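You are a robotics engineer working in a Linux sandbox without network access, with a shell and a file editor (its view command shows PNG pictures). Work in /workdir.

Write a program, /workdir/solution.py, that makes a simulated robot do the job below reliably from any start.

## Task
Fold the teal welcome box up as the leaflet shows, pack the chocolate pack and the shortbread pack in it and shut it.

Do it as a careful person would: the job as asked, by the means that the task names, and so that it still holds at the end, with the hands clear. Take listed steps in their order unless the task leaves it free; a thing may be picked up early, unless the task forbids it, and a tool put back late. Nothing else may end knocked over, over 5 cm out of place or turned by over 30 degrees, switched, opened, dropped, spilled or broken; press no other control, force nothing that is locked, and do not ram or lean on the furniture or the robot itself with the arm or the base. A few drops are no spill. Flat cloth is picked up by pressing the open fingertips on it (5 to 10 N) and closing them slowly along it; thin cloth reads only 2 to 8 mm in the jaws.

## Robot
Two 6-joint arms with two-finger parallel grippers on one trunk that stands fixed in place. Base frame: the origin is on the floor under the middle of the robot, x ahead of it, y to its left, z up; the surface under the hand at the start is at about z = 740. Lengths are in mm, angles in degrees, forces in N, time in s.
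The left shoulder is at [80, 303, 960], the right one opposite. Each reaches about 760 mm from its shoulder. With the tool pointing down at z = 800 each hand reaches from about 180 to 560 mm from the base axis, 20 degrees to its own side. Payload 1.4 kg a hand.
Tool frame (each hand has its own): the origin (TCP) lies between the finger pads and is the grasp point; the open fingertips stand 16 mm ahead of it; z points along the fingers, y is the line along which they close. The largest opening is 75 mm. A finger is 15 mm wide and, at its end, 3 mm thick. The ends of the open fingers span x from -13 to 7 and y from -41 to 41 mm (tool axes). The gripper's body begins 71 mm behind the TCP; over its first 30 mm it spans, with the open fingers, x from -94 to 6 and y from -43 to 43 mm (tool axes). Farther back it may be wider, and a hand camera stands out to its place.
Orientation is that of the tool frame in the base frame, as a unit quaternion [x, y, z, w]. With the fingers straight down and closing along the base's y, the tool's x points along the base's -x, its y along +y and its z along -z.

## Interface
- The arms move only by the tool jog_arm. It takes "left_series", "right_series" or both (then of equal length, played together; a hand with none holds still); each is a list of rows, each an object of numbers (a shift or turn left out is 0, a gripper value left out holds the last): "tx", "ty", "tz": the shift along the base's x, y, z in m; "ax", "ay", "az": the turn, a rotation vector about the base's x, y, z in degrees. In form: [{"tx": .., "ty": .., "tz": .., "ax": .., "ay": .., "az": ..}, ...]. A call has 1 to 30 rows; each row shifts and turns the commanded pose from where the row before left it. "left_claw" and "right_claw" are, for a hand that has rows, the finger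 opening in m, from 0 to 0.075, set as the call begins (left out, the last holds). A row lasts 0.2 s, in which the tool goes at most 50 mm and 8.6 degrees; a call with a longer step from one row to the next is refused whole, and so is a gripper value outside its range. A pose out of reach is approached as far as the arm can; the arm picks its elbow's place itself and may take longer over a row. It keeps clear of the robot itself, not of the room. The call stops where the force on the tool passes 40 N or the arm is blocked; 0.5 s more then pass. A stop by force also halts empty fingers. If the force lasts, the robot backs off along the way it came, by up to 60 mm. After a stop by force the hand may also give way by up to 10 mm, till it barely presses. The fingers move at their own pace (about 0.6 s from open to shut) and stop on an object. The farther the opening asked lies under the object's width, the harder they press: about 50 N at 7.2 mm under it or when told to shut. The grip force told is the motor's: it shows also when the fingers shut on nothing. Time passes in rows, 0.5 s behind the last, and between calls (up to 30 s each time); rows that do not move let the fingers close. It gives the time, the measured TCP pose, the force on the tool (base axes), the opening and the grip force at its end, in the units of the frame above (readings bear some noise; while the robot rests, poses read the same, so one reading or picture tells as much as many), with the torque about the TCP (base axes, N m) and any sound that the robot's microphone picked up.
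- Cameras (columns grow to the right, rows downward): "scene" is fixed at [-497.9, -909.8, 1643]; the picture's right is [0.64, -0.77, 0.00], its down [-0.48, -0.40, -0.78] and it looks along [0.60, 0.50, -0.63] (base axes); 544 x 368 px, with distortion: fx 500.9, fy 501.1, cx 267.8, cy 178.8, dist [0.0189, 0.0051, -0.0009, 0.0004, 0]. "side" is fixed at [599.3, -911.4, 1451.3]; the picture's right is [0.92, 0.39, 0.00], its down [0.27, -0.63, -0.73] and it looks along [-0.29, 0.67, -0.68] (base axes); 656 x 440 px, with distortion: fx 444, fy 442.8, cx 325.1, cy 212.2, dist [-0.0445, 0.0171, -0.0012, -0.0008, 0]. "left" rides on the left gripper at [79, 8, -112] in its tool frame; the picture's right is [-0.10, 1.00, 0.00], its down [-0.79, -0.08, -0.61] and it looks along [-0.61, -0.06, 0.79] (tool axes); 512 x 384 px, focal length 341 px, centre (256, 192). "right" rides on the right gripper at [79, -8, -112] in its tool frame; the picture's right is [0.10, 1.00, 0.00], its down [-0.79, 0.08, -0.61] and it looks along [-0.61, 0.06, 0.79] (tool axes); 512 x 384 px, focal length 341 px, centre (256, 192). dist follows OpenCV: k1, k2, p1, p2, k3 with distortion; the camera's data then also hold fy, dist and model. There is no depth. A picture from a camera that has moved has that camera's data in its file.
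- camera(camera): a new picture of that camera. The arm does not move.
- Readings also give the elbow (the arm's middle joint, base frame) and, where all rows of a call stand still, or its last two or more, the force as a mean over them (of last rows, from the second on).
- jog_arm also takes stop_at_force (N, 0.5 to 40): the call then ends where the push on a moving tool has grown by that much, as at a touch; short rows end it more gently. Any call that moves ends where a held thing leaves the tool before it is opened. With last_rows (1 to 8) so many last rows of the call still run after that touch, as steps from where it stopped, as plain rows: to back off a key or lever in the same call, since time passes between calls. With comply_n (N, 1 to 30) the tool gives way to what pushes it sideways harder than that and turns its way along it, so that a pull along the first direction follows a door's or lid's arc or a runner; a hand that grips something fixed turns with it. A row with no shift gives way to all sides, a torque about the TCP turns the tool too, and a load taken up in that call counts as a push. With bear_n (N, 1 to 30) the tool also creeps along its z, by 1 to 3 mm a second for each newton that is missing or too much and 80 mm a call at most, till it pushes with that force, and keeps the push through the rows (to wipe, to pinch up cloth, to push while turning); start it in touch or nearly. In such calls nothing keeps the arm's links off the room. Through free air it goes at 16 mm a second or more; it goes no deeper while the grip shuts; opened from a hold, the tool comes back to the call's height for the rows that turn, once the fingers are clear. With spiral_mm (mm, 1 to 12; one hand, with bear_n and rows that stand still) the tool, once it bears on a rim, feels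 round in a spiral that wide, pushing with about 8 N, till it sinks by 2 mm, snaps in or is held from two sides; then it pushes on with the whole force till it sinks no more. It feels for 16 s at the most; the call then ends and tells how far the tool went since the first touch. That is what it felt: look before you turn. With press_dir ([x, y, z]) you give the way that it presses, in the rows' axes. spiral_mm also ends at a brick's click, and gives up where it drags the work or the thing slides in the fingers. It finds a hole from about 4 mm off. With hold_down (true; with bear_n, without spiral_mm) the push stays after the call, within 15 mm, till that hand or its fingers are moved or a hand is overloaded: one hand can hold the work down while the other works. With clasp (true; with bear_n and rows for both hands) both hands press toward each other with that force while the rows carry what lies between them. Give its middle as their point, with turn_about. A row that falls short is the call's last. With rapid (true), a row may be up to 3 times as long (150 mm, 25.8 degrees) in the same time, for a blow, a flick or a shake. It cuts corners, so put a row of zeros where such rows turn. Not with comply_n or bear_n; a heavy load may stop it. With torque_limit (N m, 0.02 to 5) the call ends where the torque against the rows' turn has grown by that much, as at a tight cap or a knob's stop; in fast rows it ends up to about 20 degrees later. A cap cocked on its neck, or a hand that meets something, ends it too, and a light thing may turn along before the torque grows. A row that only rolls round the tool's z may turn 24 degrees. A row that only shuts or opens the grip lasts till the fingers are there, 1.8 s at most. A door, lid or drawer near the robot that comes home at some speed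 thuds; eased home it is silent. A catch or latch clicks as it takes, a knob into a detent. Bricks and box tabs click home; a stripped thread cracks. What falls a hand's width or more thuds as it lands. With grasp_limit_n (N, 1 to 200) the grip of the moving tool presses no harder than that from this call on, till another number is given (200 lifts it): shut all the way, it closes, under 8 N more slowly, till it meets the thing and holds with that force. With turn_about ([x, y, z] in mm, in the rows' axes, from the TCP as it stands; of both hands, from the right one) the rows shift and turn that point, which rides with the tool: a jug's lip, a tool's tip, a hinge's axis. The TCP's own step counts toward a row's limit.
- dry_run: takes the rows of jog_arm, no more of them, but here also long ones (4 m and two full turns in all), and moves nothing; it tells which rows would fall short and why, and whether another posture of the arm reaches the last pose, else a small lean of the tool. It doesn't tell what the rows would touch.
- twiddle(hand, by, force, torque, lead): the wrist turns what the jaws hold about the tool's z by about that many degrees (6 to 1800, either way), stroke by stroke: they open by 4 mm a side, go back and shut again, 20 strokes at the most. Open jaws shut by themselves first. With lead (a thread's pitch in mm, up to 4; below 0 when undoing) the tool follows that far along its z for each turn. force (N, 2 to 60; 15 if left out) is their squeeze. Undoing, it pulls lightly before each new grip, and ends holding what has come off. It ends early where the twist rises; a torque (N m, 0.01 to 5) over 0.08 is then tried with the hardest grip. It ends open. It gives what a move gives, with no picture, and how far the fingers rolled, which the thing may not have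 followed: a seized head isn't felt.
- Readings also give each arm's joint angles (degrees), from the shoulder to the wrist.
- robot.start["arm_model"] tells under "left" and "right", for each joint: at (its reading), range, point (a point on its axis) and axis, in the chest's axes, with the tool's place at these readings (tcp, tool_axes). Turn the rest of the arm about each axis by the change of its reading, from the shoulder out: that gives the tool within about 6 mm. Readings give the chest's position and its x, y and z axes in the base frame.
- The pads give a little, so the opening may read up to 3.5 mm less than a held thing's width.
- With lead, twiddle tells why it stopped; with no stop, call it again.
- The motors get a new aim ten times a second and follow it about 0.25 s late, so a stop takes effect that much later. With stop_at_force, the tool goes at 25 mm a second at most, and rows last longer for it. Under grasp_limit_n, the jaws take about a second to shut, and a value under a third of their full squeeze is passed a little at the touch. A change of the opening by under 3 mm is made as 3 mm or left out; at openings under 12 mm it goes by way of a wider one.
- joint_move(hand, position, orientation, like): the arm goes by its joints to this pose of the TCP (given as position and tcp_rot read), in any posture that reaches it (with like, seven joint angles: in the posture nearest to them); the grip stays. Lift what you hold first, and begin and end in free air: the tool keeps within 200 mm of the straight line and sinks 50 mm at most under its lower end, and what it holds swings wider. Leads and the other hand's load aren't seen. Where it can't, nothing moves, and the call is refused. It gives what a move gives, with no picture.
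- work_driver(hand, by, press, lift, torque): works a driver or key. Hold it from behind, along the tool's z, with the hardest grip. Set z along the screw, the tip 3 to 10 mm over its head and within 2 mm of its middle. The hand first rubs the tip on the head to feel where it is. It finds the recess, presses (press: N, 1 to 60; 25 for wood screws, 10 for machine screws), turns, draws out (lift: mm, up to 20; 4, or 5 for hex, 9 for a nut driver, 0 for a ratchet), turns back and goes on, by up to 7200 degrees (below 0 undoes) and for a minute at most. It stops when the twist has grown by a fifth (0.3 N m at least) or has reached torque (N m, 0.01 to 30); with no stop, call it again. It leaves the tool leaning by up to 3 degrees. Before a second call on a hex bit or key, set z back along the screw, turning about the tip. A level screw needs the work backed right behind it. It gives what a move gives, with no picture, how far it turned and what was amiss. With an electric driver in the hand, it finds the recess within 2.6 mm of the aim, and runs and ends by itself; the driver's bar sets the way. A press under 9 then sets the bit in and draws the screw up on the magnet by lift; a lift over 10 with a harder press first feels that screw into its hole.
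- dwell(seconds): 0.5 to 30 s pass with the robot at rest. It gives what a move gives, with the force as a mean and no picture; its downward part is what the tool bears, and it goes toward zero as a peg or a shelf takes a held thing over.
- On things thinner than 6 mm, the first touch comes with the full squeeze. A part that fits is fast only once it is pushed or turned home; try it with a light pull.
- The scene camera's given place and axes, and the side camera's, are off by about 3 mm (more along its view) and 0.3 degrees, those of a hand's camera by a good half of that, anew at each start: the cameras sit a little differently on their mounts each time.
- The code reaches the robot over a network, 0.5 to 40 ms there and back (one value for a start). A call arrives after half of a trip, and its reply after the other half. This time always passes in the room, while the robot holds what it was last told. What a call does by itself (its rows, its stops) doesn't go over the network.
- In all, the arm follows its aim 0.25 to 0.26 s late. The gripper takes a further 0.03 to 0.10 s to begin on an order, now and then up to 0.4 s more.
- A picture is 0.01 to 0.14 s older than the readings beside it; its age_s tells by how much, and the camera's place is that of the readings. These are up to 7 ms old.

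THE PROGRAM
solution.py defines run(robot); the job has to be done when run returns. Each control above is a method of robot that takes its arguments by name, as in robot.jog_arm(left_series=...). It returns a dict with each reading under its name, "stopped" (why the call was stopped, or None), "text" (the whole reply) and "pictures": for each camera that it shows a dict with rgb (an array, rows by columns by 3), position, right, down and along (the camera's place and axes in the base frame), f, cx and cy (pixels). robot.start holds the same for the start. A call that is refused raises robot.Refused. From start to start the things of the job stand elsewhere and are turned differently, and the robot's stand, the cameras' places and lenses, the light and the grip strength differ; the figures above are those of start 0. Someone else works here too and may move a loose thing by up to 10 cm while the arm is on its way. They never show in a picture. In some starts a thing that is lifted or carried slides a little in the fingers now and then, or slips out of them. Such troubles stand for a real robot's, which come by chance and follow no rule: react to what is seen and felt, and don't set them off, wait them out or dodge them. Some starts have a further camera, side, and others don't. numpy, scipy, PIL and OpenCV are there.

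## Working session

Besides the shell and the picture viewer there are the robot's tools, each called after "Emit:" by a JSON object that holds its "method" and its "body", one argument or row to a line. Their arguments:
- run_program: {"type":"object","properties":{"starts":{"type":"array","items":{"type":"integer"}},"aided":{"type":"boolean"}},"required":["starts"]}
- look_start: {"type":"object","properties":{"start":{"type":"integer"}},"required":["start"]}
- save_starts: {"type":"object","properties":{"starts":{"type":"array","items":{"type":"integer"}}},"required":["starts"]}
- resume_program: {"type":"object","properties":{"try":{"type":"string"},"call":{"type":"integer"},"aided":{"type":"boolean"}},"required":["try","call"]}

Start 0 reads:
time: 0.0
left_position: [313.0, 348.2, 949.2]
left_tcp_rot: [-0.007, 1.0, 0.008, -0.018]
left_wrist_force: [0.1, -0.8, 0.1]
left_torque: [-0.01, 0.01, 0.02]
left_width: 74.9
left_grip_force: 0.0
left_joint angles: [-8.7, 8.4, 0.0, 103.0, 70.4, 91.1, -7.9]
left_elbow: [118.0, 309.1, 1221.3]
right_position: [258.2, -373.7, 998.1]
right_tcp_rot: [-0.011, 1.0, 0.007, 0.009]
right_wrist_force: [0.4, 0.5, -0.3]
right_torque: [0.01, -0.04, 0.01]
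right_width: 74.9
right_grip_force: 0.0
right_joint angles: [-17.5, -4.9, 0.0, 105.0, 79.1, 88.9, -18.8]
right_elbow: [58.0, -299.0, 1223.1]
chest position: [0.2, -0.2, 959.9]
chest axes: [[1.0, 0.0004, 0.0], [-0.0004, 1.0, 0.0], [0.0, 0.0, 1.0]]
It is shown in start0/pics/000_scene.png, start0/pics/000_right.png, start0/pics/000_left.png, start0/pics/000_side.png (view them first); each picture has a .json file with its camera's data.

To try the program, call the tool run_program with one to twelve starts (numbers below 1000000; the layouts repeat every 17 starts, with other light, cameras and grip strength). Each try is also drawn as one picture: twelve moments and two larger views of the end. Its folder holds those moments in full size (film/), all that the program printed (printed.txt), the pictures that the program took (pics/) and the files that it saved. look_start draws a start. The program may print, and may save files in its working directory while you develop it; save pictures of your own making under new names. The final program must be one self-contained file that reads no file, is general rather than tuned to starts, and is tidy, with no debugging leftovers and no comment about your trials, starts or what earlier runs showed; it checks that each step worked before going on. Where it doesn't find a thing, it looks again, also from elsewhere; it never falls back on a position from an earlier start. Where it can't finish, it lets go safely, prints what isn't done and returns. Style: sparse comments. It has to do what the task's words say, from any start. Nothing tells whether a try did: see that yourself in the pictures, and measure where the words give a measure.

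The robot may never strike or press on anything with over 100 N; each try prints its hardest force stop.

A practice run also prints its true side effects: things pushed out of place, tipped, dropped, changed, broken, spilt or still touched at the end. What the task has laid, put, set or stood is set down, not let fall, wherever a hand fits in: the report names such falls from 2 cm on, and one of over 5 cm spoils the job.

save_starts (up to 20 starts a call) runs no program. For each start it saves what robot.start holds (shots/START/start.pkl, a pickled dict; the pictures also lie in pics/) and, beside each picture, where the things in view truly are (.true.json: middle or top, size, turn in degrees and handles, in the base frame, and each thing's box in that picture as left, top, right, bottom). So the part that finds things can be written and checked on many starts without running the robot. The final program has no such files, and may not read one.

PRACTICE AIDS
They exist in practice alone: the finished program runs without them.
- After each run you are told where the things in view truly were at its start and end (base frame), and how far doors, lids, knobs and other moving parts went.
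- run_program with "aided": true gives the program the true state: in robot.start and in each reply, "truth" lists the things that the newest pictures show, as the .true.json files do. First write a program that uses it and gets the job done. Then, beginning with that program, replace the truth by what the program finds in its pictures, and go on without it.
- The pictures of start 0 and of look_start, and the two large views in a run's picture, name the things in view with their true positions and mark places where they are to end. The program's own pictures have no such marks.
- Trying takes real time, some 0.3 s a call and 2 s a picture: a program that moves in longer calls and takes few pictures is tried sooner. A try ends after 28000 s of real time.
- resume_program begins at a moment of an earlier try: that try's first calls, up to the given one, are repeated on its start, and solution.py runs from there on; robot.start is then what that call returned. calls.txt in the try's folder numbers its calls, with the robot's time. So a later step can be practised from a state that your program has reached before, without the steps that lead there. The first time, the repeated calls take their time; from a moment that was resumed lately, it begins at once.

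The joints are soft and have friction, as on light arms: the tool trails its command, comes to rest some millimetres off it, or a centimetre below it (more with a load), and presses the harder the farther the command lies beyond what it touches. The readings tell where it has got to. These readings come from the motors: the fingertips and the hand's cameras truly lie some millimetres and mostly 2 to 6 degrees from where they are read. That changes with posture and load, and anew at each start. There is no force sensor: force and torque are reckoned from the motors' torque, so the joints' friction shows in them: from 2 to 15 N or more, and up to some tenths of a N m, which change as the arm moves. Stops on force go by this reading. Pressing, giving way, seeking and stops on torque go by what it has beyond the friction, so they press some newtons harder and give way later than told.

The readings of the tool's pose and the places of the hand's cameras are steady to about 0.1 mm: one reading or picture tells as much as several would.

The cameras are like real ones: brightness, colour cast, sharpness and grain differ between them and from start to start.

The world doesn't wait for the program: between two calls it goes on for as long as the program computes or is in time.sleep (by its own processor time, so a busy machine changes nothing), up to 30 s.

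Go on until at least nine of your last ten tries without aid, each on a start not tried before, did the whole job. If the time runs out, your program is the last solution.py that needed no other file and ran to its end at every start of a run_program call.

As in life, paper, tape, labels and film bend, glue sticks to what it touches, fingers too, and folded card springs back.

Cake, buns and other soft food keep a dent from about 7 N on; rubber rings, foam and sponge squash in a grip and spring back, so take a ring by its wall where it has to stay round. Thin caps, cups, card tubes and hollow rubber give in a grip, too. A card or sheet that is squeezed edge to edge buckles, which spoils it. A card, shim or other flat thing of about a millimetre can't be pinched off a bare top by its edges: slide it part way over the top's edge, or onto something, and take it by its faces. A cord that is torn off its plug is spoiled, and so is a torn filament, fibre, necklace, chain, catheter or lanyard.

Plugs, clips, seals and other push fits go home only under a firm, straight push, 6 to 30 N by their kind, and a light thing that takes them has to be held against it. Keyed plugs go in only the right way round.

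```bash
cd /workdir; ls -laR . | head -60; cat start0/pics/*.json; nproc; free -g; python3 --version
```

```text
.:
total 16
drwxr-xr-x  4 agent agent 4096 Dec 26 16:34 .
drwxr-xr-x 22 root  root  4096 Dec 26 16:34 ..
drwxr-xr-x  2 agent agent 4096 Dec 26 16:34 pics
drwxr-xr-x  3 agent agent 4096 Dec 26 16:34 start0

./pics:
total 8
drwxr-xr-x 2 agent agent 4096 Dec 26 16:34 .
drwxr-xr-x 4 agent agent 4096 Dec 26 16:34 ..

./start0:
total 12
drwxr-xr-x 3 agent agent 4096 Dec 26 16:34 .
drwxr-xr-x 4 agent agent 4096 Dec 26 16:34 ..
drwxr-xr-x 2 agent agent 4096 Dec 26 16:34 pics

./start0/pics:
total 1216
drwxr-xr-x 2 agent agent   4096 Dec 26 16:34 .
drwxr-xr-x 3 agent agent   4096 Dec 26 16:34 ..
-rw-r--r-- 1 agent agent    195 Jan  1  1970 000_left.json
-rw-r--r-- 1 agent agent 230967 Jan  1  1970 000_left.png
-rw-r--r-- 1 agent agent    196 Jan  1  1970 000_right.json
-rw-r--r-- 1 agent agent 225675 Jan  1  1970 000_right.png
-rw-r--r-- 1 agent agent    276 Jan  1  1970 000_scene.json
-rw-r--r-- 1 agent agent 327006 Jan  1  1970 000_scene.png
-rw-r--r-- 1 agent agent    275 Jan  1  1970 000_side.json
-rw-r--r-- 1 agent agent 429160 Jan  1  1970 000_side.png
{"position": [237.7, 353.6, 1064.3], "right": [0.083, 0.9964, 0.0119], "down": [0.8087, -0.0744, 0.5836], "along": [0.5824, -0.0389, -0.812], "f": 340.6, "cx": 256.0, "cy": 192.0, "age_s": 0.092}{"position": [176.5, -384.7, 1108.2], "right": [-0.1227, 0.9924, 0.0123], "down": [0.7732, 0.0878, 0.6281], "along": [0.6223, 0.0865, -0.778], "f": 340.6, "cx": 256.0, "cy": 192.0, "age_s": 0.107}{"position": [-497.9, -909.8, 1643.0], "right": [0.6425, -0.7663, 0.0], "down": [-0.4808, -0.4031, -0.7787], "along": [0.5967, 0.5003, -0.6274], "f": 500.9, "cx": 267.8, "cy": 178.8, "fy": 501.1, "dist": [0.0189, 0.0051, -0.0009,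 0.0004, 0], "model": "radial", "age_s": 0.092}{"position": [599.3, -911.4, 1451.3], "right": [0.9197, 0.3927, 0.0], "down": [0.2671, -0.6255, -0.733], "along": [-0.2879, 0.6742, -0.6802], "f": 444.0, "cx": 325.1, "cy": 212.2, "fy": 442.8, "dist": [-0.0445, 0.0171, -0.0012, -0.0008, 0], "model": "radial", "age_s": 0.089}2
               total        used        free      shared  buff/cache   available
Mem:               3           0           3           0           0           3
Swap:              0           0           0
Python 3.13.15
```

View /workdir/start0/pics/000_scene.png

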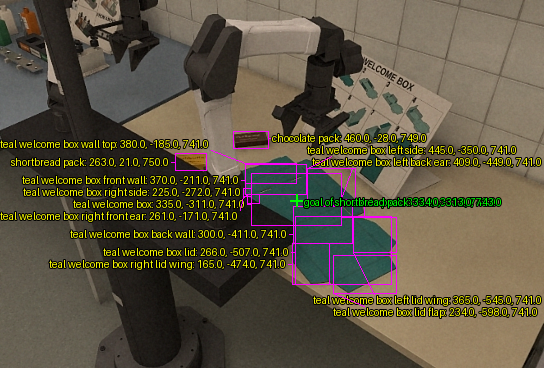

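View /workdir/start0/pics/000_side.png

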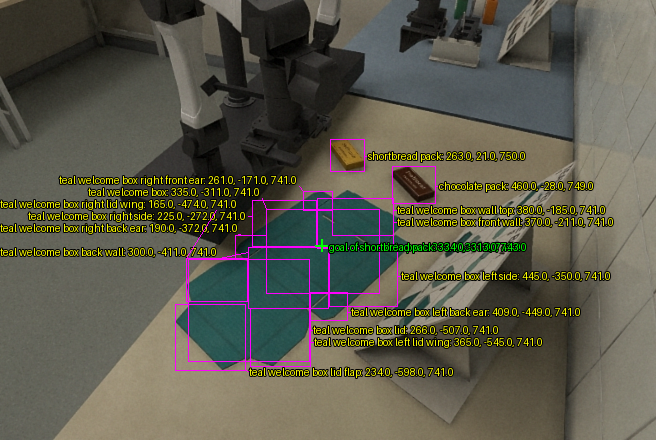

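View /workdir/start0/pics/000_left.png

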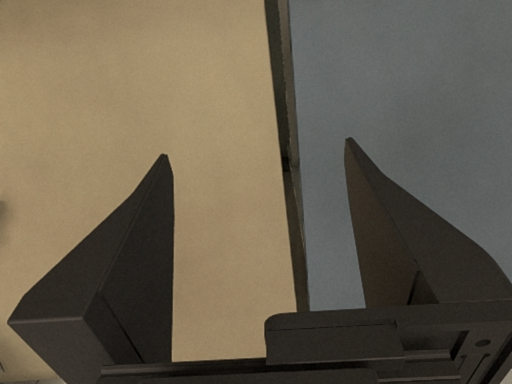

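View /workdir/start0/pics/000_right.png

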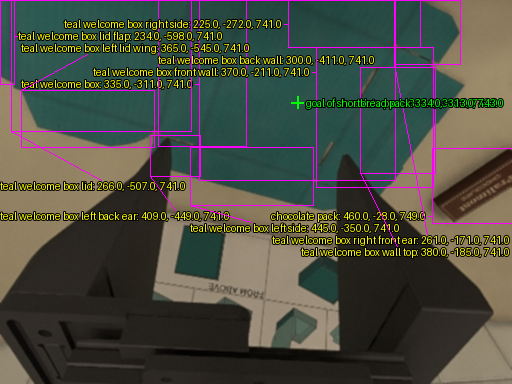

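Emit:
{"method": "save_starts", "body": {
  "starts": [0,1,2,3,4,5,6,7,8,9,10,11,12,13,14,15,16]
}}

```text
shots/0: start.pkl, pics/000_scene.true.json, pics/000_right.true.json, pics/000_left.true.json, pics/000_side.true.json
shots/1: start.pkl, pics/000_scene.true.json, pics/000_right.true.json, pics/000_left.true.json, pics/000_side.true.json
shots/2: start.pkl, pics/000_scene.true.json, pics/000_right.true.json, pics/000_left.true.json, pics/000_side.true.json
shots/3: start.pkl, pics/000_scene.true.json, pics/000_right.true.json, pics/000_left.true.json, pics/000_side.true.json
shots/4: start.pkl, pics/000_scene.true.json, pics/000_right.true.json, pics/000_left.true.json, pics/000_side.true.json
shots/5: start.pkl, pics/000_scene.true.json, pics/000_right.true.json, pics/000_left.true.json, pics/000_side.true.json
shots/6: start.pkl, pics/000_scene.true.json, pics/000_right.true.json, pics/000_left.true.json, pics/000_side.true.json
shots/7: start.pkl, pics/000_scene.true.json, pics/000_right.true.json, pics/000_left.true.json, pics/000_side.true.json
shots/8: start.pkl, pics/000_scene.true.json, pics/000_right.true.json, pics/000_left.true.json, pics/000_side.true.json
shots/9: start.pkl, pics/000_scene.true.json, pics/000_right.true.json, pics/000_left.true.json, pics/000_side.true.json
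shots/10: start.pkl, pics/000_scene.true.json, pics/000_right.true.json, pics/000_left.true.json, pics/000_side.true.json
shots/11: start.pkl, pics/000_scene.true.json, pics/000_right.true.json, pics/000_left.true.json, pics/000_side.true.json
shots/12: start.pkl, pics/000_scene.true.json, pics/000_right.true.json, pics/000_left.true.json, pics/000_side.true.json
shots/13: start.pkl, pics/000_scene.true.json, pics/000_right.true.json, pics/000_left.true.json, pics/000_side.true.json
shots/14: start.pkl, pics/000_scene.true.json, pics/000_right.true.json, pics/000_left.true.json, pics/000_side.true.json
shots/15: start.pkl, pics/000_scene.true.json, pics/000_right.true.json, pics/000_left.true.json, pics/000_side.true.json
shots/16: start.pkl, pics/000_scene.true.json, pics/000_right.true.json, pics/000_left.true.json, pics/000_side.true.json
```

```bash
cd /workdir; ls -R shots/0; cat shots/0/pics/000_scene.true.json; echo; python3 -c "
import pickle
d=pickle.load(open('shots/0/start.pkl','rb'))
for k,v in d.items():
    if k=='pictures':
        for c,p in v.items(): print(c,{a:(b if a!='rgb' else b.shape) for a,b in p.items()})
    else: print(k,':',v)
"
```

```text
shots/0:
pics
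start.pkl

shots/0/pics:
000_left.json
000_left.png
000_left.true.json
000_right.json
000_right.png
000_right.true.json
000_scene.json
000_scene.png
000_scene.true.json
000_side.json
000_side.png
000_side.true.json
{"time_s": 0.0, "things": [{"name": "teal welcome box", "centre": [335.0, -311.0, 741.0], "size": [183.0, 163.0, 3.0], "yaw": 161.0, "tilt": 0, "foot_top_z": [740.0, 743.0], "box": [251, 173, 341, 225]}, {"name": "chocolate pack", "centre": [460.0, -28.0, 749.0], "size": [115.0, 50.0, 19.0], "yaw": -41.0, "tilt": 0, "foot_top_z": [740.0, 759.0], "box": [233, 131, 268, 148]}, {"name": "teal welcome box inside", "top": [334.0, -313.0, 743.0], "size": [156.0, 126.0], "yaw": 161.0}, {"name": "shortbread pack", "centre": [263.0, 21.0, 750.0], "size": [110.0, 52.0, 21.0], "yaw": -44.0, "tilt": 0, "foot_top_z": [740.0, 761.0], "box": [175, 153, 206, 170]}, {"name": "teal welcome box back wall", "centre": [300.0, -411.0, 741.0], "moves": "turns", "axis": [-0.94, 0.33, 0.0], "pivot": [308.0, -388.0, 741.0], "now": -0.0, "shut_open": [90.0, 0.0], "box": [293, 206, 352, 243]}, {"name": "teal welcome box right back ear", "centre": [190.0, -372.0, 741.0], "handles": [[187.0, -393.0, 741.0]], "moves": "turns", "axis": [-0.94, 0.33, 0.0], "pivot": [199.0, -346.0, 741.0], "now": 0.0, "shut_open": [90.0, 0.0]}, {"name": "teal welcome box right side", "centre": [225.0, -272.0, 741.0], "moves": "turns", "axis": [0.33, 0.94, 0.0], "pivot": [249.0, -281.0, 741.0], "now": 0.0, "shut_open": [90.0, 0.0], "box": [247, 194, 259, 203]}, {"name": "teal welcome box lid", "centre": [266.0, -507.0, 741.0], "moves": "turns", "axis": [-0.94, 0.33, 0.0], "pivot": [292.0, -434.0, 741.0], "now": 0.0, "shut_open": [90.0, 0.0], "box": [295, 216, 391, 284]}, {"name": "teal welcome box right lid wing",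 "centre": [165.0, -474.0, 741.0], "handles": [[148.0, -480.0, 741.0]], "moves": "turns", "axis": [0.33, 0.94, 0.0], "pivot": [184.0, -478.0, 741.0], "now": 0.0, "shut_open": [90.0, 0.0], "box": [292, 243, 329, 284]}, {"name": "teal welcome box left back ear", "centre": [409.0, -449.0, 741.0], "handles": [[393.0, -466.0, 741.0]], "moves": "turns", "axis": [-0.94, 0.33, 0.0], "pivot": [419.0, -424.0, 741.0], "now": 0.0, "shut_open": [90.0, 0.0], "box": [341, 199, 364, 217]}, {"name": "teal welcome box left side", "centre": [445.0, -350.0, 741.0], "moves": "turns", "axis": [-0.33, -0.94, 0.0], "pivot": [421.0, -341.0, 741.0], "now": 0.0, "shut_open": [90.0, 0.0], "box": [307, 168, 355, 205]}, {"name": "teal welcome box front wall", "centre": [370.0, -211.0, 741.0], "moves": "turns", "axis": [0.94, -0.33, 0.0], "pivot": [362.0, -234.0, 741.0], "now": -0.0, "shut_open": [90.0, 0.0], "box": [245, 164, 306, 194]}, {"name": "teal welcome box right front ear", "centre": [261.0, -171.0, 741.0], "handles": [[273.0, -151.0, 741.0]], "moves": "turns", "axis": [0.94, -0.33, 0.0], "pivot": [251.0, -199.0, 741.0], "now": -0.0, "shut_open": [90.0, 0.0], "box": [243, 188, 251, 196]}, {"name": "teal welcome box left lid wing", "centre": [365.0, -545.0, 741.0], "handles": [[374.0, -560.0, 741.0]], "moves": "turns", "axis": [-0.33, -0.94, 0.0], "pivot": [348.0, -536.0, 741.0], "now": 0.0, "shut_open": [90.0, 0.0], "box": [353, 217, 396, 252]}, {"name": "teal welcome box wall top", "centre": [380.0, -185.0, 741.0], "moves": "turns", "axis": [0.94, -0.33, 0.0], "pivot": [378.0, -188.0, 741.0], "now": -0.0, "shut_open": [90.0, 0.0], "box": [245, 163, 296, 183]}, {"name": "teal welcome box lid flap", "centre": [234.0, -598.0, 741.0], "handles": [[230.0, -610.0, 741.0]], "moves": "turns", "axis":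 [-0.94, 0.33, 0.0], "pivot": [241.0, -579.0, 741.0], "now": 0.0, "shut_open": [90.0, 0.0], "box": [333, 255, 396, 293]}]}
stopped : None
text : time: 0.0
left_position: [313.0, 348.2, 949.2]
left_tcp_rot: [-0.007, 1.0, 0.008, -0.018]
left_wrist_force: [0.1, -0.8, 0.1]
left_torque: [-0.01, 0.01, 0.02]
left_width: 74.9
left_grip_force: 0.0
left_joint angles: [-8.7, 8.4, 0.0, 103.0, 70.4, 91.1, -7.9]
left_elbow: [118.0, 309.1, 1221.3]
right_position: [258.2, -373.7, 998.1]
right_tcp_rot: [-0.011, 1.0, 0.007, 0.009]
right_wrist_force: [0.4, 0.5, -0.3]
right_torque: [0.01, -0.04, 0.01]
right_width: 74.9
right_grip_force: 0.0
right_joint angles: [-17.5, -4.9, 0.0, 105.0, 79.1, 88.9, -18.8]
right_elbow: [58.0, -299.0, 1223.1]
chest position: [0.2, -0.2, 959.9]
chest axes: [[1.0, 0.0004, 0.0], [-0.0004, 1.0, 0.0], [0.0, 0.0, 1.0]]
time : 0.0
left_position : [313.0, 348.2, 949.2]
left_tcp_rot : [-0.007, 1.0, 0.008, -0.018]
left_wrist_force : [0.1, -0.8, 0.1]
left_torque : [-0.01, 0.01, 0.02]
left_width : 74.9
left_grip_force : 0.0
left_joint angles : [-8.7, 8.4, 0.0, 103.0, 70.4, 91.1, -7.9]
left_elbow : [118.0, 309.1, 1221.3]
right_position : [258.2, -373.7, 998.1]
right_tcp_rot : [-0.011, 1.0, 0.007, 0.009]
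right_wrist_force : [0.4, 0.5, -0.3]
right_torque : [0.01, -0.04, 0.01]
right_width : 74.9
right_grip_force : 0.0
right_joint angles : [-17.5, -4.9, 0.0, 105.0, 79.1, 88.9, -18.8]
right_elbow : [58.0, -299.0, 1223.1]
chest position : [0.2, -0.2, 959.9]
chest axes : [[1.0, 0.0004, 0.0], [-0.0004, 1.0, 0.0], [0.0, 0.0, 1.0]]
scene {'position': array([-497.9, -909.8, 1643. ]), 'right': array([ 0.6425, -0.7663,  0.    ]), 'down': array([-0.4808, -0.4031, -0.7787]), 'along': array([ 0.5967,  0.5003, -0.6274]), 'f': 500.9, 'cx': 267.8, 'cy': 178.8, 'fy': 501.1, 'dist': array([ 0.0189,  0.0051, -0.0009,  0.0004,  0.    ]), 'model': 'radial', 'age_s': 0.092, 'rgb': (368, 544, 3)}
right {'position': array([ 176.5, -384.7, 1108.2]), 'right': array([-0.1227,  0.9924,  0.0123]), 'down': array([0.7732, 0.0878, 0.6281]), 'along': array([ 0.6223,  0.0865, -0.778 ]), 'f': 340.6, 'cx': 256.0, 'cy': 192.0, 'age_s': 0.107, 'rgb': (384, 512, 3)}
left {'position': array([ 237.7,  353.6, 1064.3]), 'right': array([0.083 , 0.9964, 0.0119]), 'down': array([ 0.8087, -0.0744,  0.5836]), 'along': array([ 0.5824, -0.0389, -0.812 ]), 'f': 340.6, 'cx': 256.0, 'cy': 192.0, 'age_s': 0.092, 'rgb': (384, 512, 3)}
side {'position': array([ 599.3, -911.4, 1451.3]), 'right': array([0.9197, 0.3927, 0.    ]), 'down': array([ 0.2671, -0.6255, -0.733 ]), 'along': array([-0.2879,  0.6742, -0.6802]), 'f': 444.0, 'cx': 325.1, 'cy': 212.2, 'fy': 442.8, 'dist': array([-0.0445,  0.0171, -0.0012, -0.0008,  0.    ]), 'model': 'radial', 'age_s': 0.089, 'rgb': (440, 656, 3)}
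arm_model : {'left': {'at': [-8.67, 8.44, 0.0, 102.96, 70.43, 91.15, -7.92], 'range': [[-148.0, 173.0], [-88.0, 118.0], [0.0, 0.0], [2.0, 175.0], [-88.0, 88.0], [2.0, 178.0], [-118.0, 118.0]], 'point': [[60.0, 300.0, -40.9], [79.8, 303.0, 0.0], [79.8, 303.0, 0.0], [118.1, 308.8, 261.1], [365.2, 346.5, 227.6], [401.9, 352.1, 152.4], [361.7, 346.7, 118.4]], 'axis': [[0.0, 0.0, -1.0], [-0.1507, 0.9886, 0.0], [0.0, 0.0, 0.0], [-0.1507, 0.9886, 0.0], [-0.1507, 0.9886, 0.0], [0.9881, 0.1507, -0.0319], [0.0345, -0.015, 0.9993]], 'slides': [False, False, False, False, False, False, False], 'tcp': [313.2, 348.1, -11.0], 'tool_axes': [[-0.9993, -0.013, 0.0343], [-0.0124, 0.9998, 0.0154], [-0.0345, 0.015, -0.9993]]}, 'right': {'at': [-17.45, -4.86, 0.0, 104.97, 79.11, 88.88, -18.77], 'range': [[-148.0, 173.0], [-88.0, 118.0], [0.0, 0.0], [2.0, 175.0], [-88.0, 88.0], [2.0, 178.0], [-118.0, 118.0]], 'point': [[60.0, -300.0, -40.9], [79.1, -306.0, 0.0], [79.1, -306.0, 0.0], [57.8, -299.3, 263.1], [297.9, -374.8, 279.1], [336.5, -386.9, 205.6], [299.5, -374.6, 169.8]], 'axis': [[0.0, 0.0, 1.0], [0.2999, 0.954, 0.0], [0.0, 0.0, 0.0], [0.2999, 0.954, 0.0], [0.2999, 0.954, 0.0], [-0.9539, 0.2998, -0.0135], [0.0187, 0.0146, -0.9997]], 'slides': [False, False, False, False, False, False, False], 'tcp': [258.0, -373.7, 38.0], 'tool_axes': [[-0.9996, -0.023, -0.0191], [-0.0233, 0.9996, 0.0142], [0.0187, 0.0146, -0.9997]]}}
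```

```bash
cd /workdir; python3 -c "
import json,glob
for s in range(17):
    th={}
    for f in glob.glob(f'shots/{s}/pics/*.true.json'):
        for t in json.load(open(f))['things']: th[t['name']]=t
    b=th['teal welcome box']
    import pickle
    d=pickle.load(open(f'shots/{s}/start.pkl','rb'))
    print(s,b['centre'],b['size'],b['yaw'],'in',th['teal welcome box inside']['size'], 'choc',[th['chocolate pack'][k] for k in ('centre','size','yaw')] if 'chocolate pack' in th else None,'short',[th['shortbread pack'][k] for k in ('centre','size','yaw')] if 'shortbread pack' in th else None)
    print('     ',[k for k in d if k in('scene','side')], d['scene']['position'], d['scene']['rgb'].shape, d['chest position'], d['left_position'], d['right_position'], [n for n in th if not n.startswith('teal')])
"
python3 -c "
from PIL import Image
ims=[Image.open(f'/workdir/shots/{s}/pics/000_scene.png') for s in range(17)]
print([i.size for i in ims])
W=Image.new('RGB',(640*3,480*3))
for k in range(9): W.paste(ims[k],((k%3)*640,(k//3)*480))
W.save('/tmp/m1.png')
W=Image.new('RGB',(640*3,480*3))
for k in range(8): W.paste(ims[k+9],((k%3)*640,(k//3)*480))
W.save('/tmp/m2.png')
"
```

```text
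0 [335.0, -311.0, 741.0] [183.0, 163.0, 3.0] 161.0 in [156.0, 126.0] choc [[460.0, -28.0, 749.0], [115.0, 50.0, 19.0], -41.0] short [[263.0, 21.0, 750.0], [110.0, 52.0, 21.0], -44.0]
[(544, 368), (544, 368), (544, 368), (544, 368), (544, 368), (544, 368), (544, 368), (544, 368), (544, 368), (544, 368), (544, 368), (544, 368), (544, 368), (544, 368), (544, 368), (544, 368), (544, 368)]Traceback (most recent call last):
  File "<string>", line 11, in <module>
    print('     ',[k for k in d if k in('scene','side')], d['scene']['position'], d['scene']['rgb'].shape, d['chest position'], d['left_position'], d['right_position'], [n for n in th if not n.startswith('teal')])
                                                          ~^^^^^^^^^
KeyError: 'scene'
```

View /tmp/m1.png

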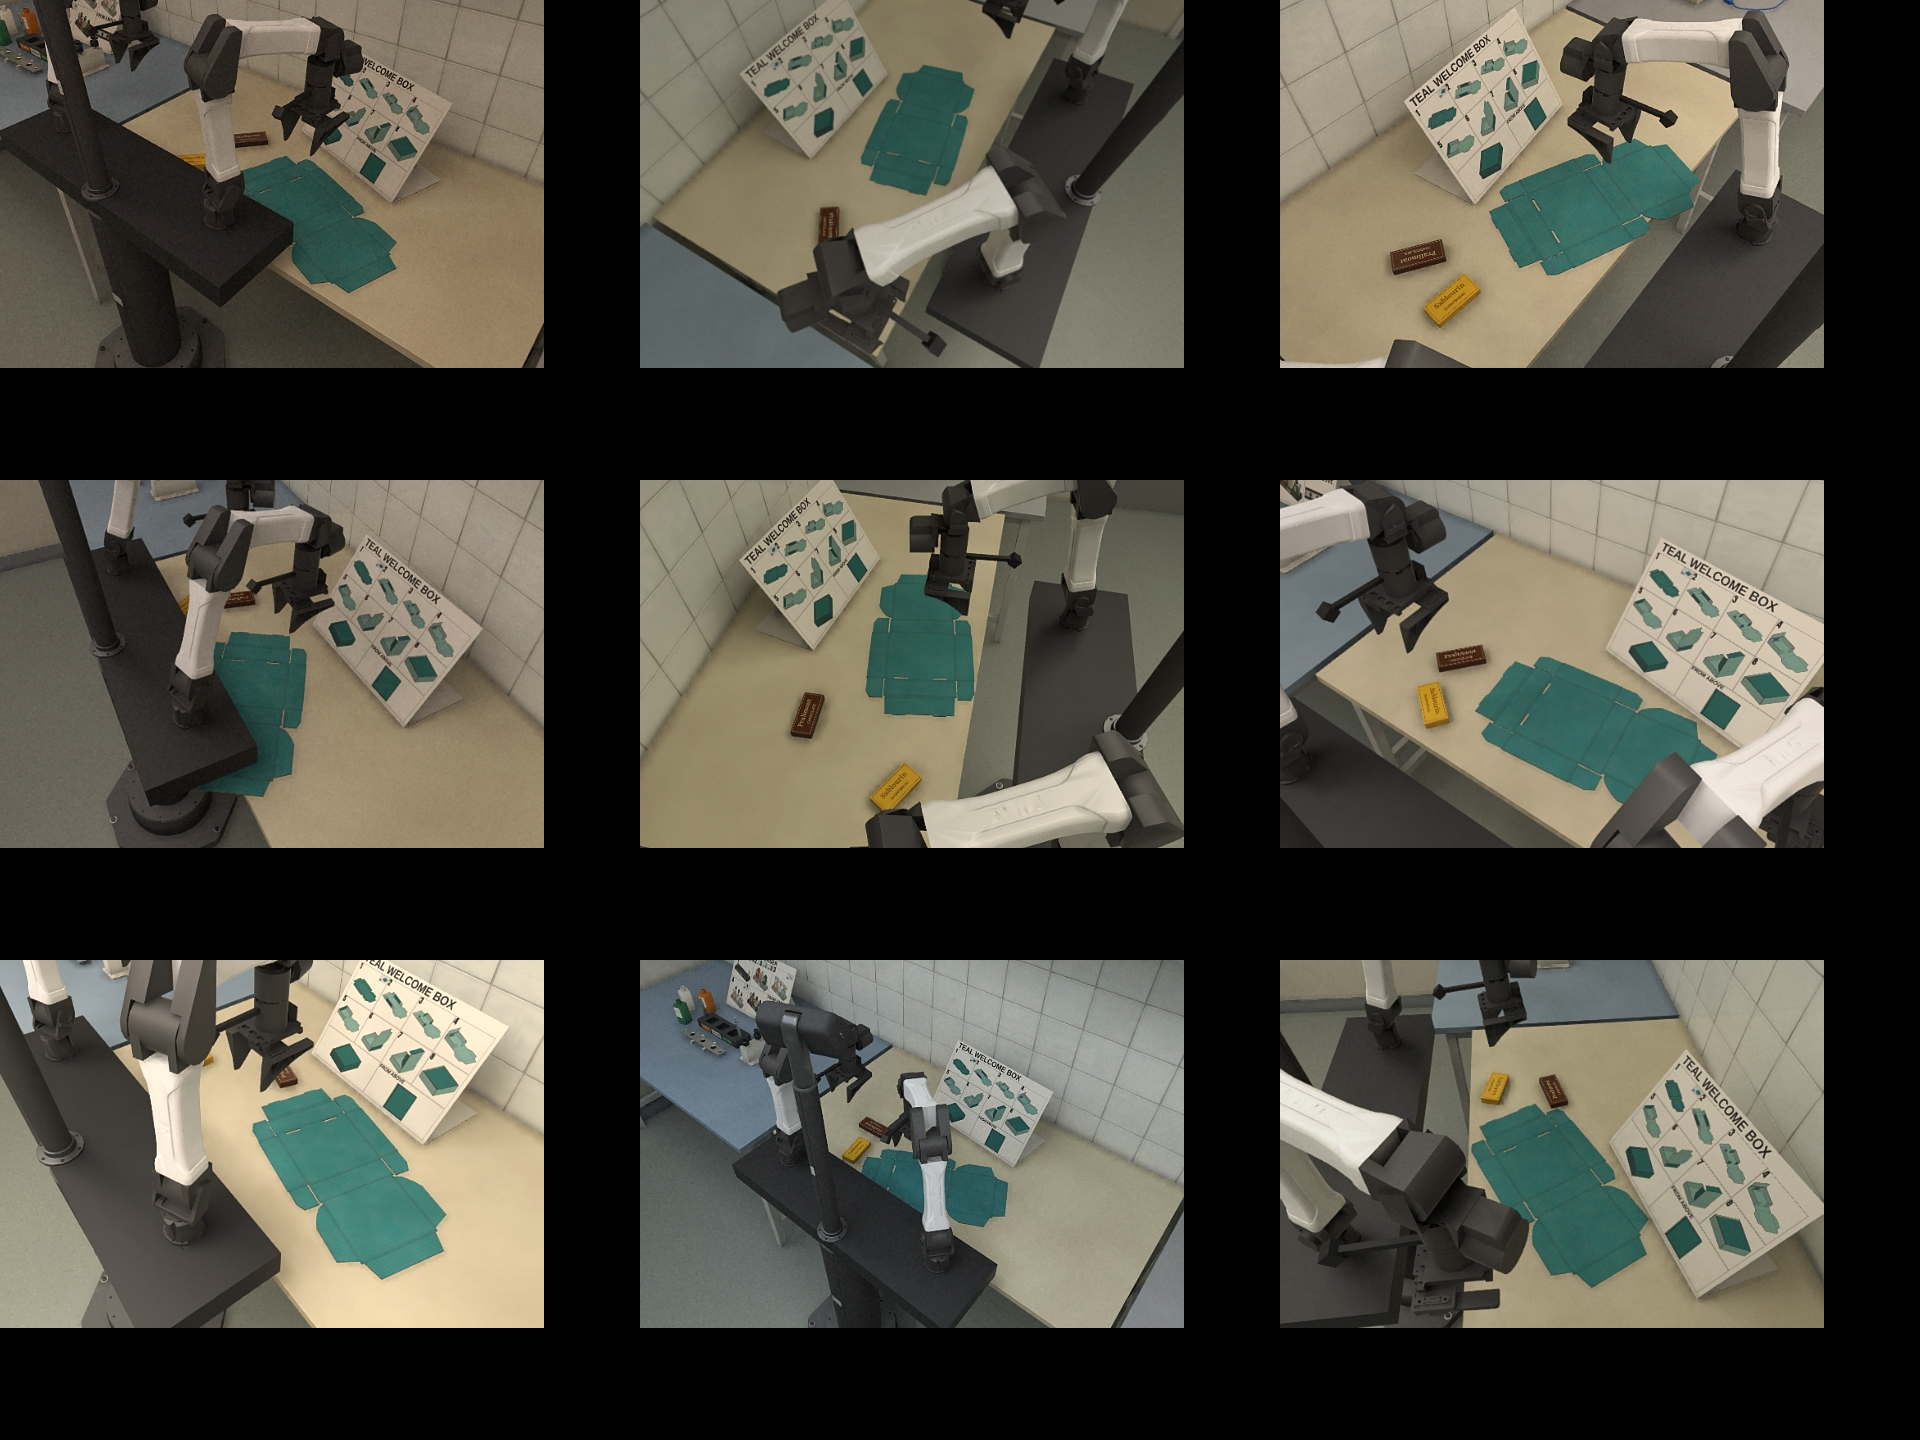

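View /tmp/m2.png

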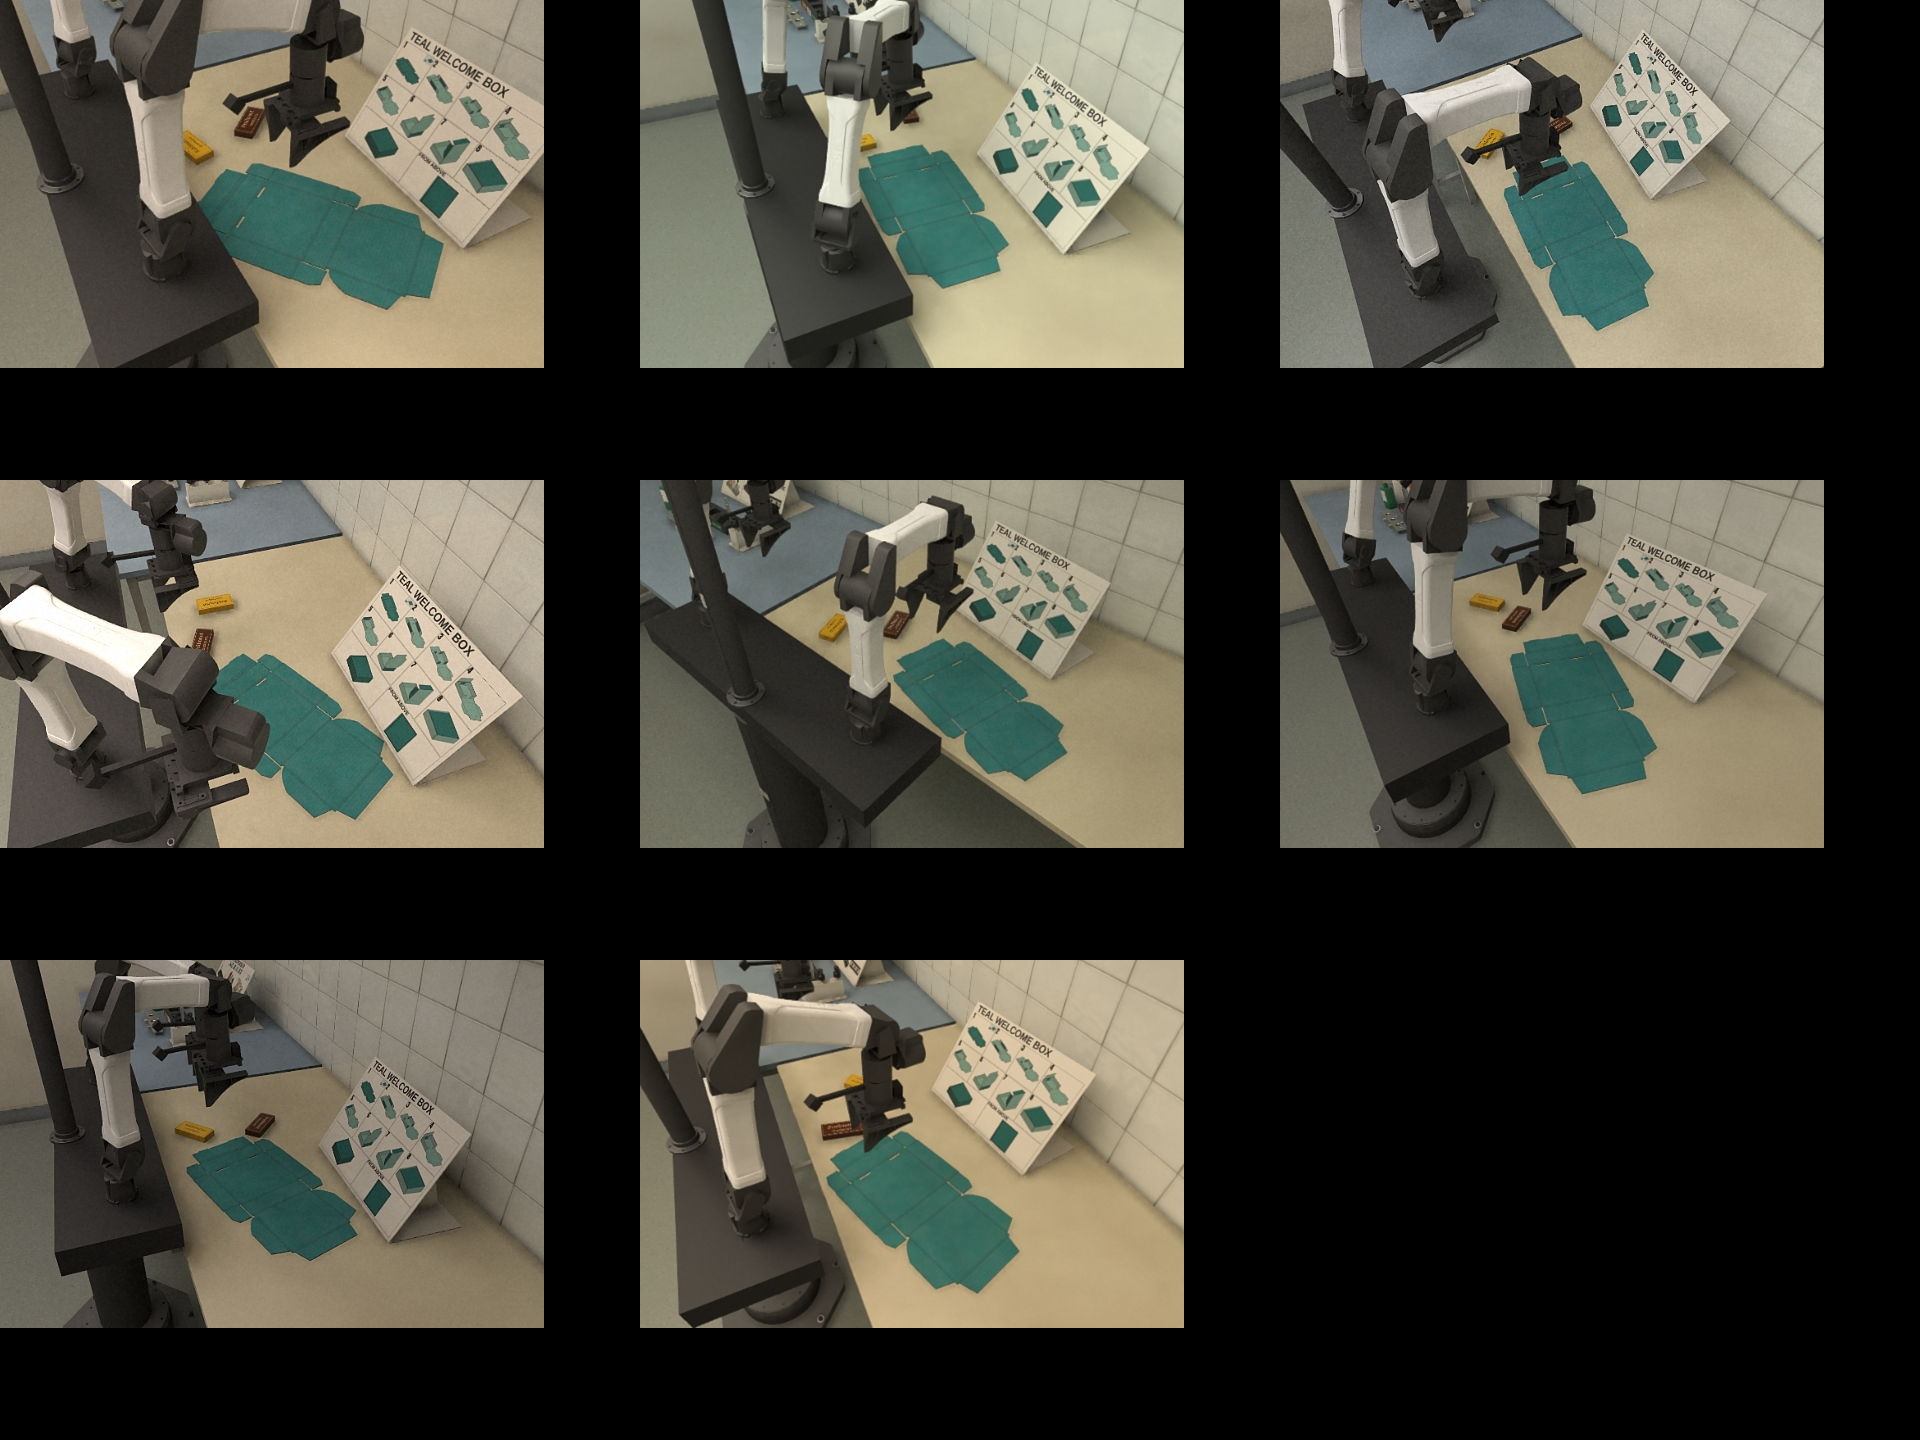

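```bash
cd /workdir; python3 -c "
import json,glob,pickle
for s in range(17):
    th={}
    for f in glob.glob(f'shots/{s}/pics/*.true.json'):
        for t in json.load(open(f))['things']: th[t['name']]=t
    b=th['teal welcome box']
    d=pickle.load(open(f'shots/{s}/start.pkl','rb'))
    print(s,b['centre'],b['size'],b['yaw'],th['teal welcome box inside']['size'], 'C',[th['chocolate pack'][k] for k in ('centre','size','yaw')] if 'chocolate pack' in th else None,'S',[th['shortbread pack'][k] for k in ('centre','size','yaw')] if 'shortbread pack' in th else None)
    print('     ',list(d['pictures']), d['pictures']['scene']['position'], d['chest position'], d['left_position'], d['right_position'], [n for n in th if not n.startswith('teal') and 'pack' not in n])
" | sed 's/\.0\b//g'; cat shots/0/pics/000_side.true.json | python3 -c "
import json,sys
for t in json.load(sys.stdin)['things']: print({k:v for k,v in t.items() if k!='box'})" | sed 's/\.0\b//g' | grep -v "^{'name': 'choc"
```

```text
0 [335, -311, 741] [183, 163, 3] 161 [156, 126] C [[460, -28, 749], [115, 50, 19], -41] S [[263, 21, 750], [110, 52, 21], -44]
      ['scene', 'right', 'left', 'side'] [-497.9 -909.8 1643. ] [0.2, -0.2, 959.9] [313, 348.2, 949.2] [258.2, -373.7, 998.1] []
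1 [432, -22, 741] [183, 163, 3] -169 [156, 126] C [[491, 357, 749], [115, 50, 19], 123] S [[310, 301, 750], [110, 52, 21], -127]
      ['scene', 'right', 'left', 'side'] [ 115.6  598.8 1656.7] [0.2, 0.1, 959.9] [190.6, 520.5, 980.2] [303.5, -384.9, 947.9] []
2 [427, -183, 741] [183, 163, 3] 157 [156, 126] C [[610, 145, 749], [115, 50, 19], 57] S [[475, 169, 750], [110, 52, 21], -95]
      ['scene', 'right', 'left', 'side'] [  23.4  404.3 1721.9] [-0.2, -0.1, 959.9] [350.6, 496.3, 951.3] [364.3, -243.2, 950.8] []
3 [265, -176, 741] [183, 163, 3] 147 [156, 126] C [[357, 145, 749], [115, 50, 19], 165] S [[207, 174, 750], [110, 52, 21], 28]
      ['scene', 'right', 'left', 'side'] [ -68.7 -978.5 1746.4] [-0, 0.1, 960] [321.8, 104.7, 950.1] [347.6, -188.5, 949.8] ['leaflet']
4 [427, -196, 741] [183, 163, 3] -169 [156, 126] C [[655, 51, 749], [115, 50, 19], -86] S [[401, 183, 750], [110, 52, 21], -120]
      ['scene', 'right', 'left', 'side'] [ 293.6  540.3 1690. ] [0, 0.1, 959.9] [284.8, 431.2, 985.3] [326.9, -223.1, 950.1] []
5 [496, -5, 741] [183, 163, 3] -175 [156, 126] C [[496, 297, 749], [115, 50, 19], -41] S [[352, 258, 750], [110, 52, 21], -127]
      ['scene', 'right', 'left', 'side'] [ -59.2 -326.3 1643.1] [0, -0.1, 960] [307.2, 253, 1008.7] [291.1, -412.8, 991.3] []
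6 [456, -232, 741] [183, 163, 3] 168 [156, 126] C [[531, 44, 749], [115, 50, 19], 75] S [[354, 217, 750], [110, 52, 21], -177]
      ['scene', 'right', 'left', 'side'] [ -67.6 -708.5 1523. ] [0.1, 0.1, 959.8] [288.9, 420.2, 992.8] [285.6, -170.8, 1001.3] []
7 [308, -10, 741] [183, 163, 3] -153 [156, 126] C [[421, 267, 749], [115, 50, 19], 93] S [[294, 238, 750], [110, 52, 21], 8]
      ['scene', 'right', 'left', 'side'] [-542.1 -696.9 2092.8] [-0.1, 0.1, 960] [303.9, 298, 980.8] [271.8, -12.3, 950.2] []
8 [451, -62, 741] [183, 163, 3] -155 [156, 126] C [[506, 180, 749], [115, 50, 19], 103] S [[342, 206, 750], [110, 52, 21], -107]
      ['scene', 'right', 'left', 'side'] [ 403.8 -682.4 1573. ] [-0.1, 0.2, 960] [343.7, 195.5, 954.6] [276.7, -444.3, 1009.6] []
9 [341, -203, 741] [183, 163, 3] -144 [156, 126] C [[433, 129, 749], [115, 50, 19], 45] S [[259, 103, 750], [110, 52, 21], 103]
      ['scene', 'right', 'left', 'side'] [ -27.9 -816.7 1501.2] [-0.1, 0.2, 960.3] [291.5, 416, 968.4] [311.4, -245.7, 973.7] []
10 [354, -43, 741] [183, 163, 3] 177 [156, 126] C [[479, 314, 749], [115, 50, 19], 81] S [[265, 203, 750], [110, 52, 21], 0]
      ['scene', 'right', 'left', 'side'] [ -79.5 -959.2 1618.4] [0, -0.1, 959.7] [307.2, 247.2, 947.9] [268.5, -24.6, 984.7] []
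11 [455, -233, 741] [183, 163, 3] 174 [156, 126] C [[594, 50, 749], [115, 50, 19], -170] S [[377, 97, 750], [110, 52, 21], 34]
      ['scene', 'right', 'left', 'side'] [ 142.6 -681.  1630.2] [-0, -0, 960] [371.5, 457.8, 951] [316.8, -236, 996.2] []
12 [464, -208, 741] [183, 163, 3] -153 [156, 126] C [[351, 56, 749], [115, 50, 19], 68] S [[427, 216, 750], [110, 52, 21], 178]
      ['scene', 'right', 'left', 'side'] [ 272.9 -788.2 1619.6] [-0, -0.1, 959.9] [267.4, 48.1, 953] [233.4, -490.2, 1016.8] []
13 [413, -302, 741] [183, 163, 3] 167 [156, 126] C [[485, 5, 749], [115, 50, 19], 21] S [[347, 136, 750], [110, 52, 21], -162]
      ['scene', 'right', 'left', 'side'] [-407.  -842.4 1735.5] [-0, -0.2, 960] [294.2, 402, 949.1] [291.3, -270.5, 1028.4] []
14 [410, -302, 741] [183, 163, 3] 161 [156, 126] C [[430, 10, 749], [115, 50, 19], -146] S [[392, 146, 750], [110, 52, 21], -55]
      ['scene', 'right', 'left', 'side'] [ -32.9 -864.7 1442.2] [-0.1, 0, 960] [374.1, 447.6, 951.5] [337.7, -255.9, 1001.7] []
15 [398, -181, 741] [183, 163, 3] -164 [156, 126] C [[500, 55, 749], [115, 50, 19], -134] S [[298, 82, 750], [110, 52, 21], -49]
      ['scene', 'right', 'left', 'side'] [   62.5 -1216.2  1548.4] [0.2, -0.2, 960.2] [316.5, 118.5, 949.8] [284.4, -173.5, 1005.5] []
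16 [403, -239, 741] [183, 163, 3] -162 [156, 126] C [[327, -1, 749], [115, 50, 19], -12] S [[451, 173, 750], [110, 52, 21], 132]
      ['scene', 'right', 'left', 'side'] [ 158.6 -837.4 1543.8] [0.2, -0.1, 960] [286.9, 421.5, 948.7] [315.1, -238.8, 950.3] []
{'name': 'teal welcome box', 'centre': [335, -311, 741], 'size': [183, 163, 3], 'yaw': 161, 'tilt': 0, 'foot_top_z': [740, 743]}
{'name': 'teal welcome box inside', 'top': [334, -313, 743], 'size': [156, 126], 'yaw': 161}
{'name': 'shortbread pack', 'centre': [263, 21, 750], 'size': [110, 52, 21], 'yaw': -44, 'tilt': 0, 'foot_top_z': [740, 761]}
{'name': 'teal welcome box back wall', 'centre': [300, -411, 741], 'moves': 'turns', 'axis': [-0.94, 0.33, 0], 'pivot': [308, -388, 741], 'now': -0, 'shut_open': [90, 0]}
{'name': 'teal welcome box right back ear', 'centre': [190, -372, 741], 'handles': [[187, -393, 741]], 'moves': 'turns', 'axis': [-0.94, 0.33, 0], 'pivot': [199, -346, 741], 'now': 0, 'shut_open': [90, 0]}
{'name': 'teal welcome box right side', 'centre': [225, -272, 741], 'moves': 'turns', 'axis': [0.33, 0.94, 0], 'pivot': [249, -281, 741], 'now': 0, 'shut_open': [90, 0]}
{'name': 'teal welcome box lid', 'centre': [266, -507, 741], 'moves': 'turns', 'axis': [-0.94, 0.33, 0], 'pivot': [292, -434, 741], 'now': 0, 'shut_open': [90, 0]}
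{'name': 'teal welcome box right lid wing', 'centre': [165, -474, 741], 'handles': [[148, -480, 741]], 'moves': 'turns', 'axis': [0.33, 0.94, 0], 'pivot': [184, -478, 741], 'now': 0, 'shut_open': [90, 0]}
{'name': 'teal welcome box left back ear', 'centre': [409, -449, 741], 'handles': [[393, -466, 741]], 'moves': 'turns', 'axis': [-0.94, 0.33, 0], 'pivot': [419, -424, 741], 'now': 0, 'shut_open': [90, 0]}
{'name': 'teal welcome box left side', 'centre': [445, -350, 741], 'moves': 'turns', 'axis': [-0.33, -0.94, 0], 'pivot': [421, -341, 741], 'now': 0, 'shut_open': [90, 0]}
{'name': 'teal welcome box front wall', 'centre': [370, -211, 741], 'moves': 'turns', 'axis': [0.94, -0.33, 0], 'pivot': [362, -234, 741], 'now': -0, 'shut_open': [90, 0]}
{'name': 'teal welcome box right front ear', 'centre': [261, -171, 741], 'handles': [[273, -151, 741]], 'moves': 'turns', 'axis': [0.94, -0.33, 0], 'pivot': [251, -199, 741], 'now': -0, 'shut_open': [90, 0]}
{'name': 'teal welcome box left lid wing', 'centre': [365, -545, 741], 'handles': [[374, -560, 741]], 'moves': 'turns', 'axis': [-0.33, -0.94, 0], 'pivot': [348, -536, 741], 'now': 0, 'shut_open': [90, 0]}
{'name': 'teal welcome box wall top', 'centre': [380, -185, 741], 'moves': 'turns', 'axis': [0.94, -0.33, 0], 'pivot': [378, -188, 741], 'now': -0, 'shut_open': [90, 0]}
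{'name': 'teal welcome box lid flap', 'centre': [234, -598, 741], 'handles': [[230, -610, 741]], 'moves': 'turns', 'axis': [-0.94, 0.33, 0], 'pivot': [241, -579, 741], 'now': 0, 'shut_open': [90, 0]}
```

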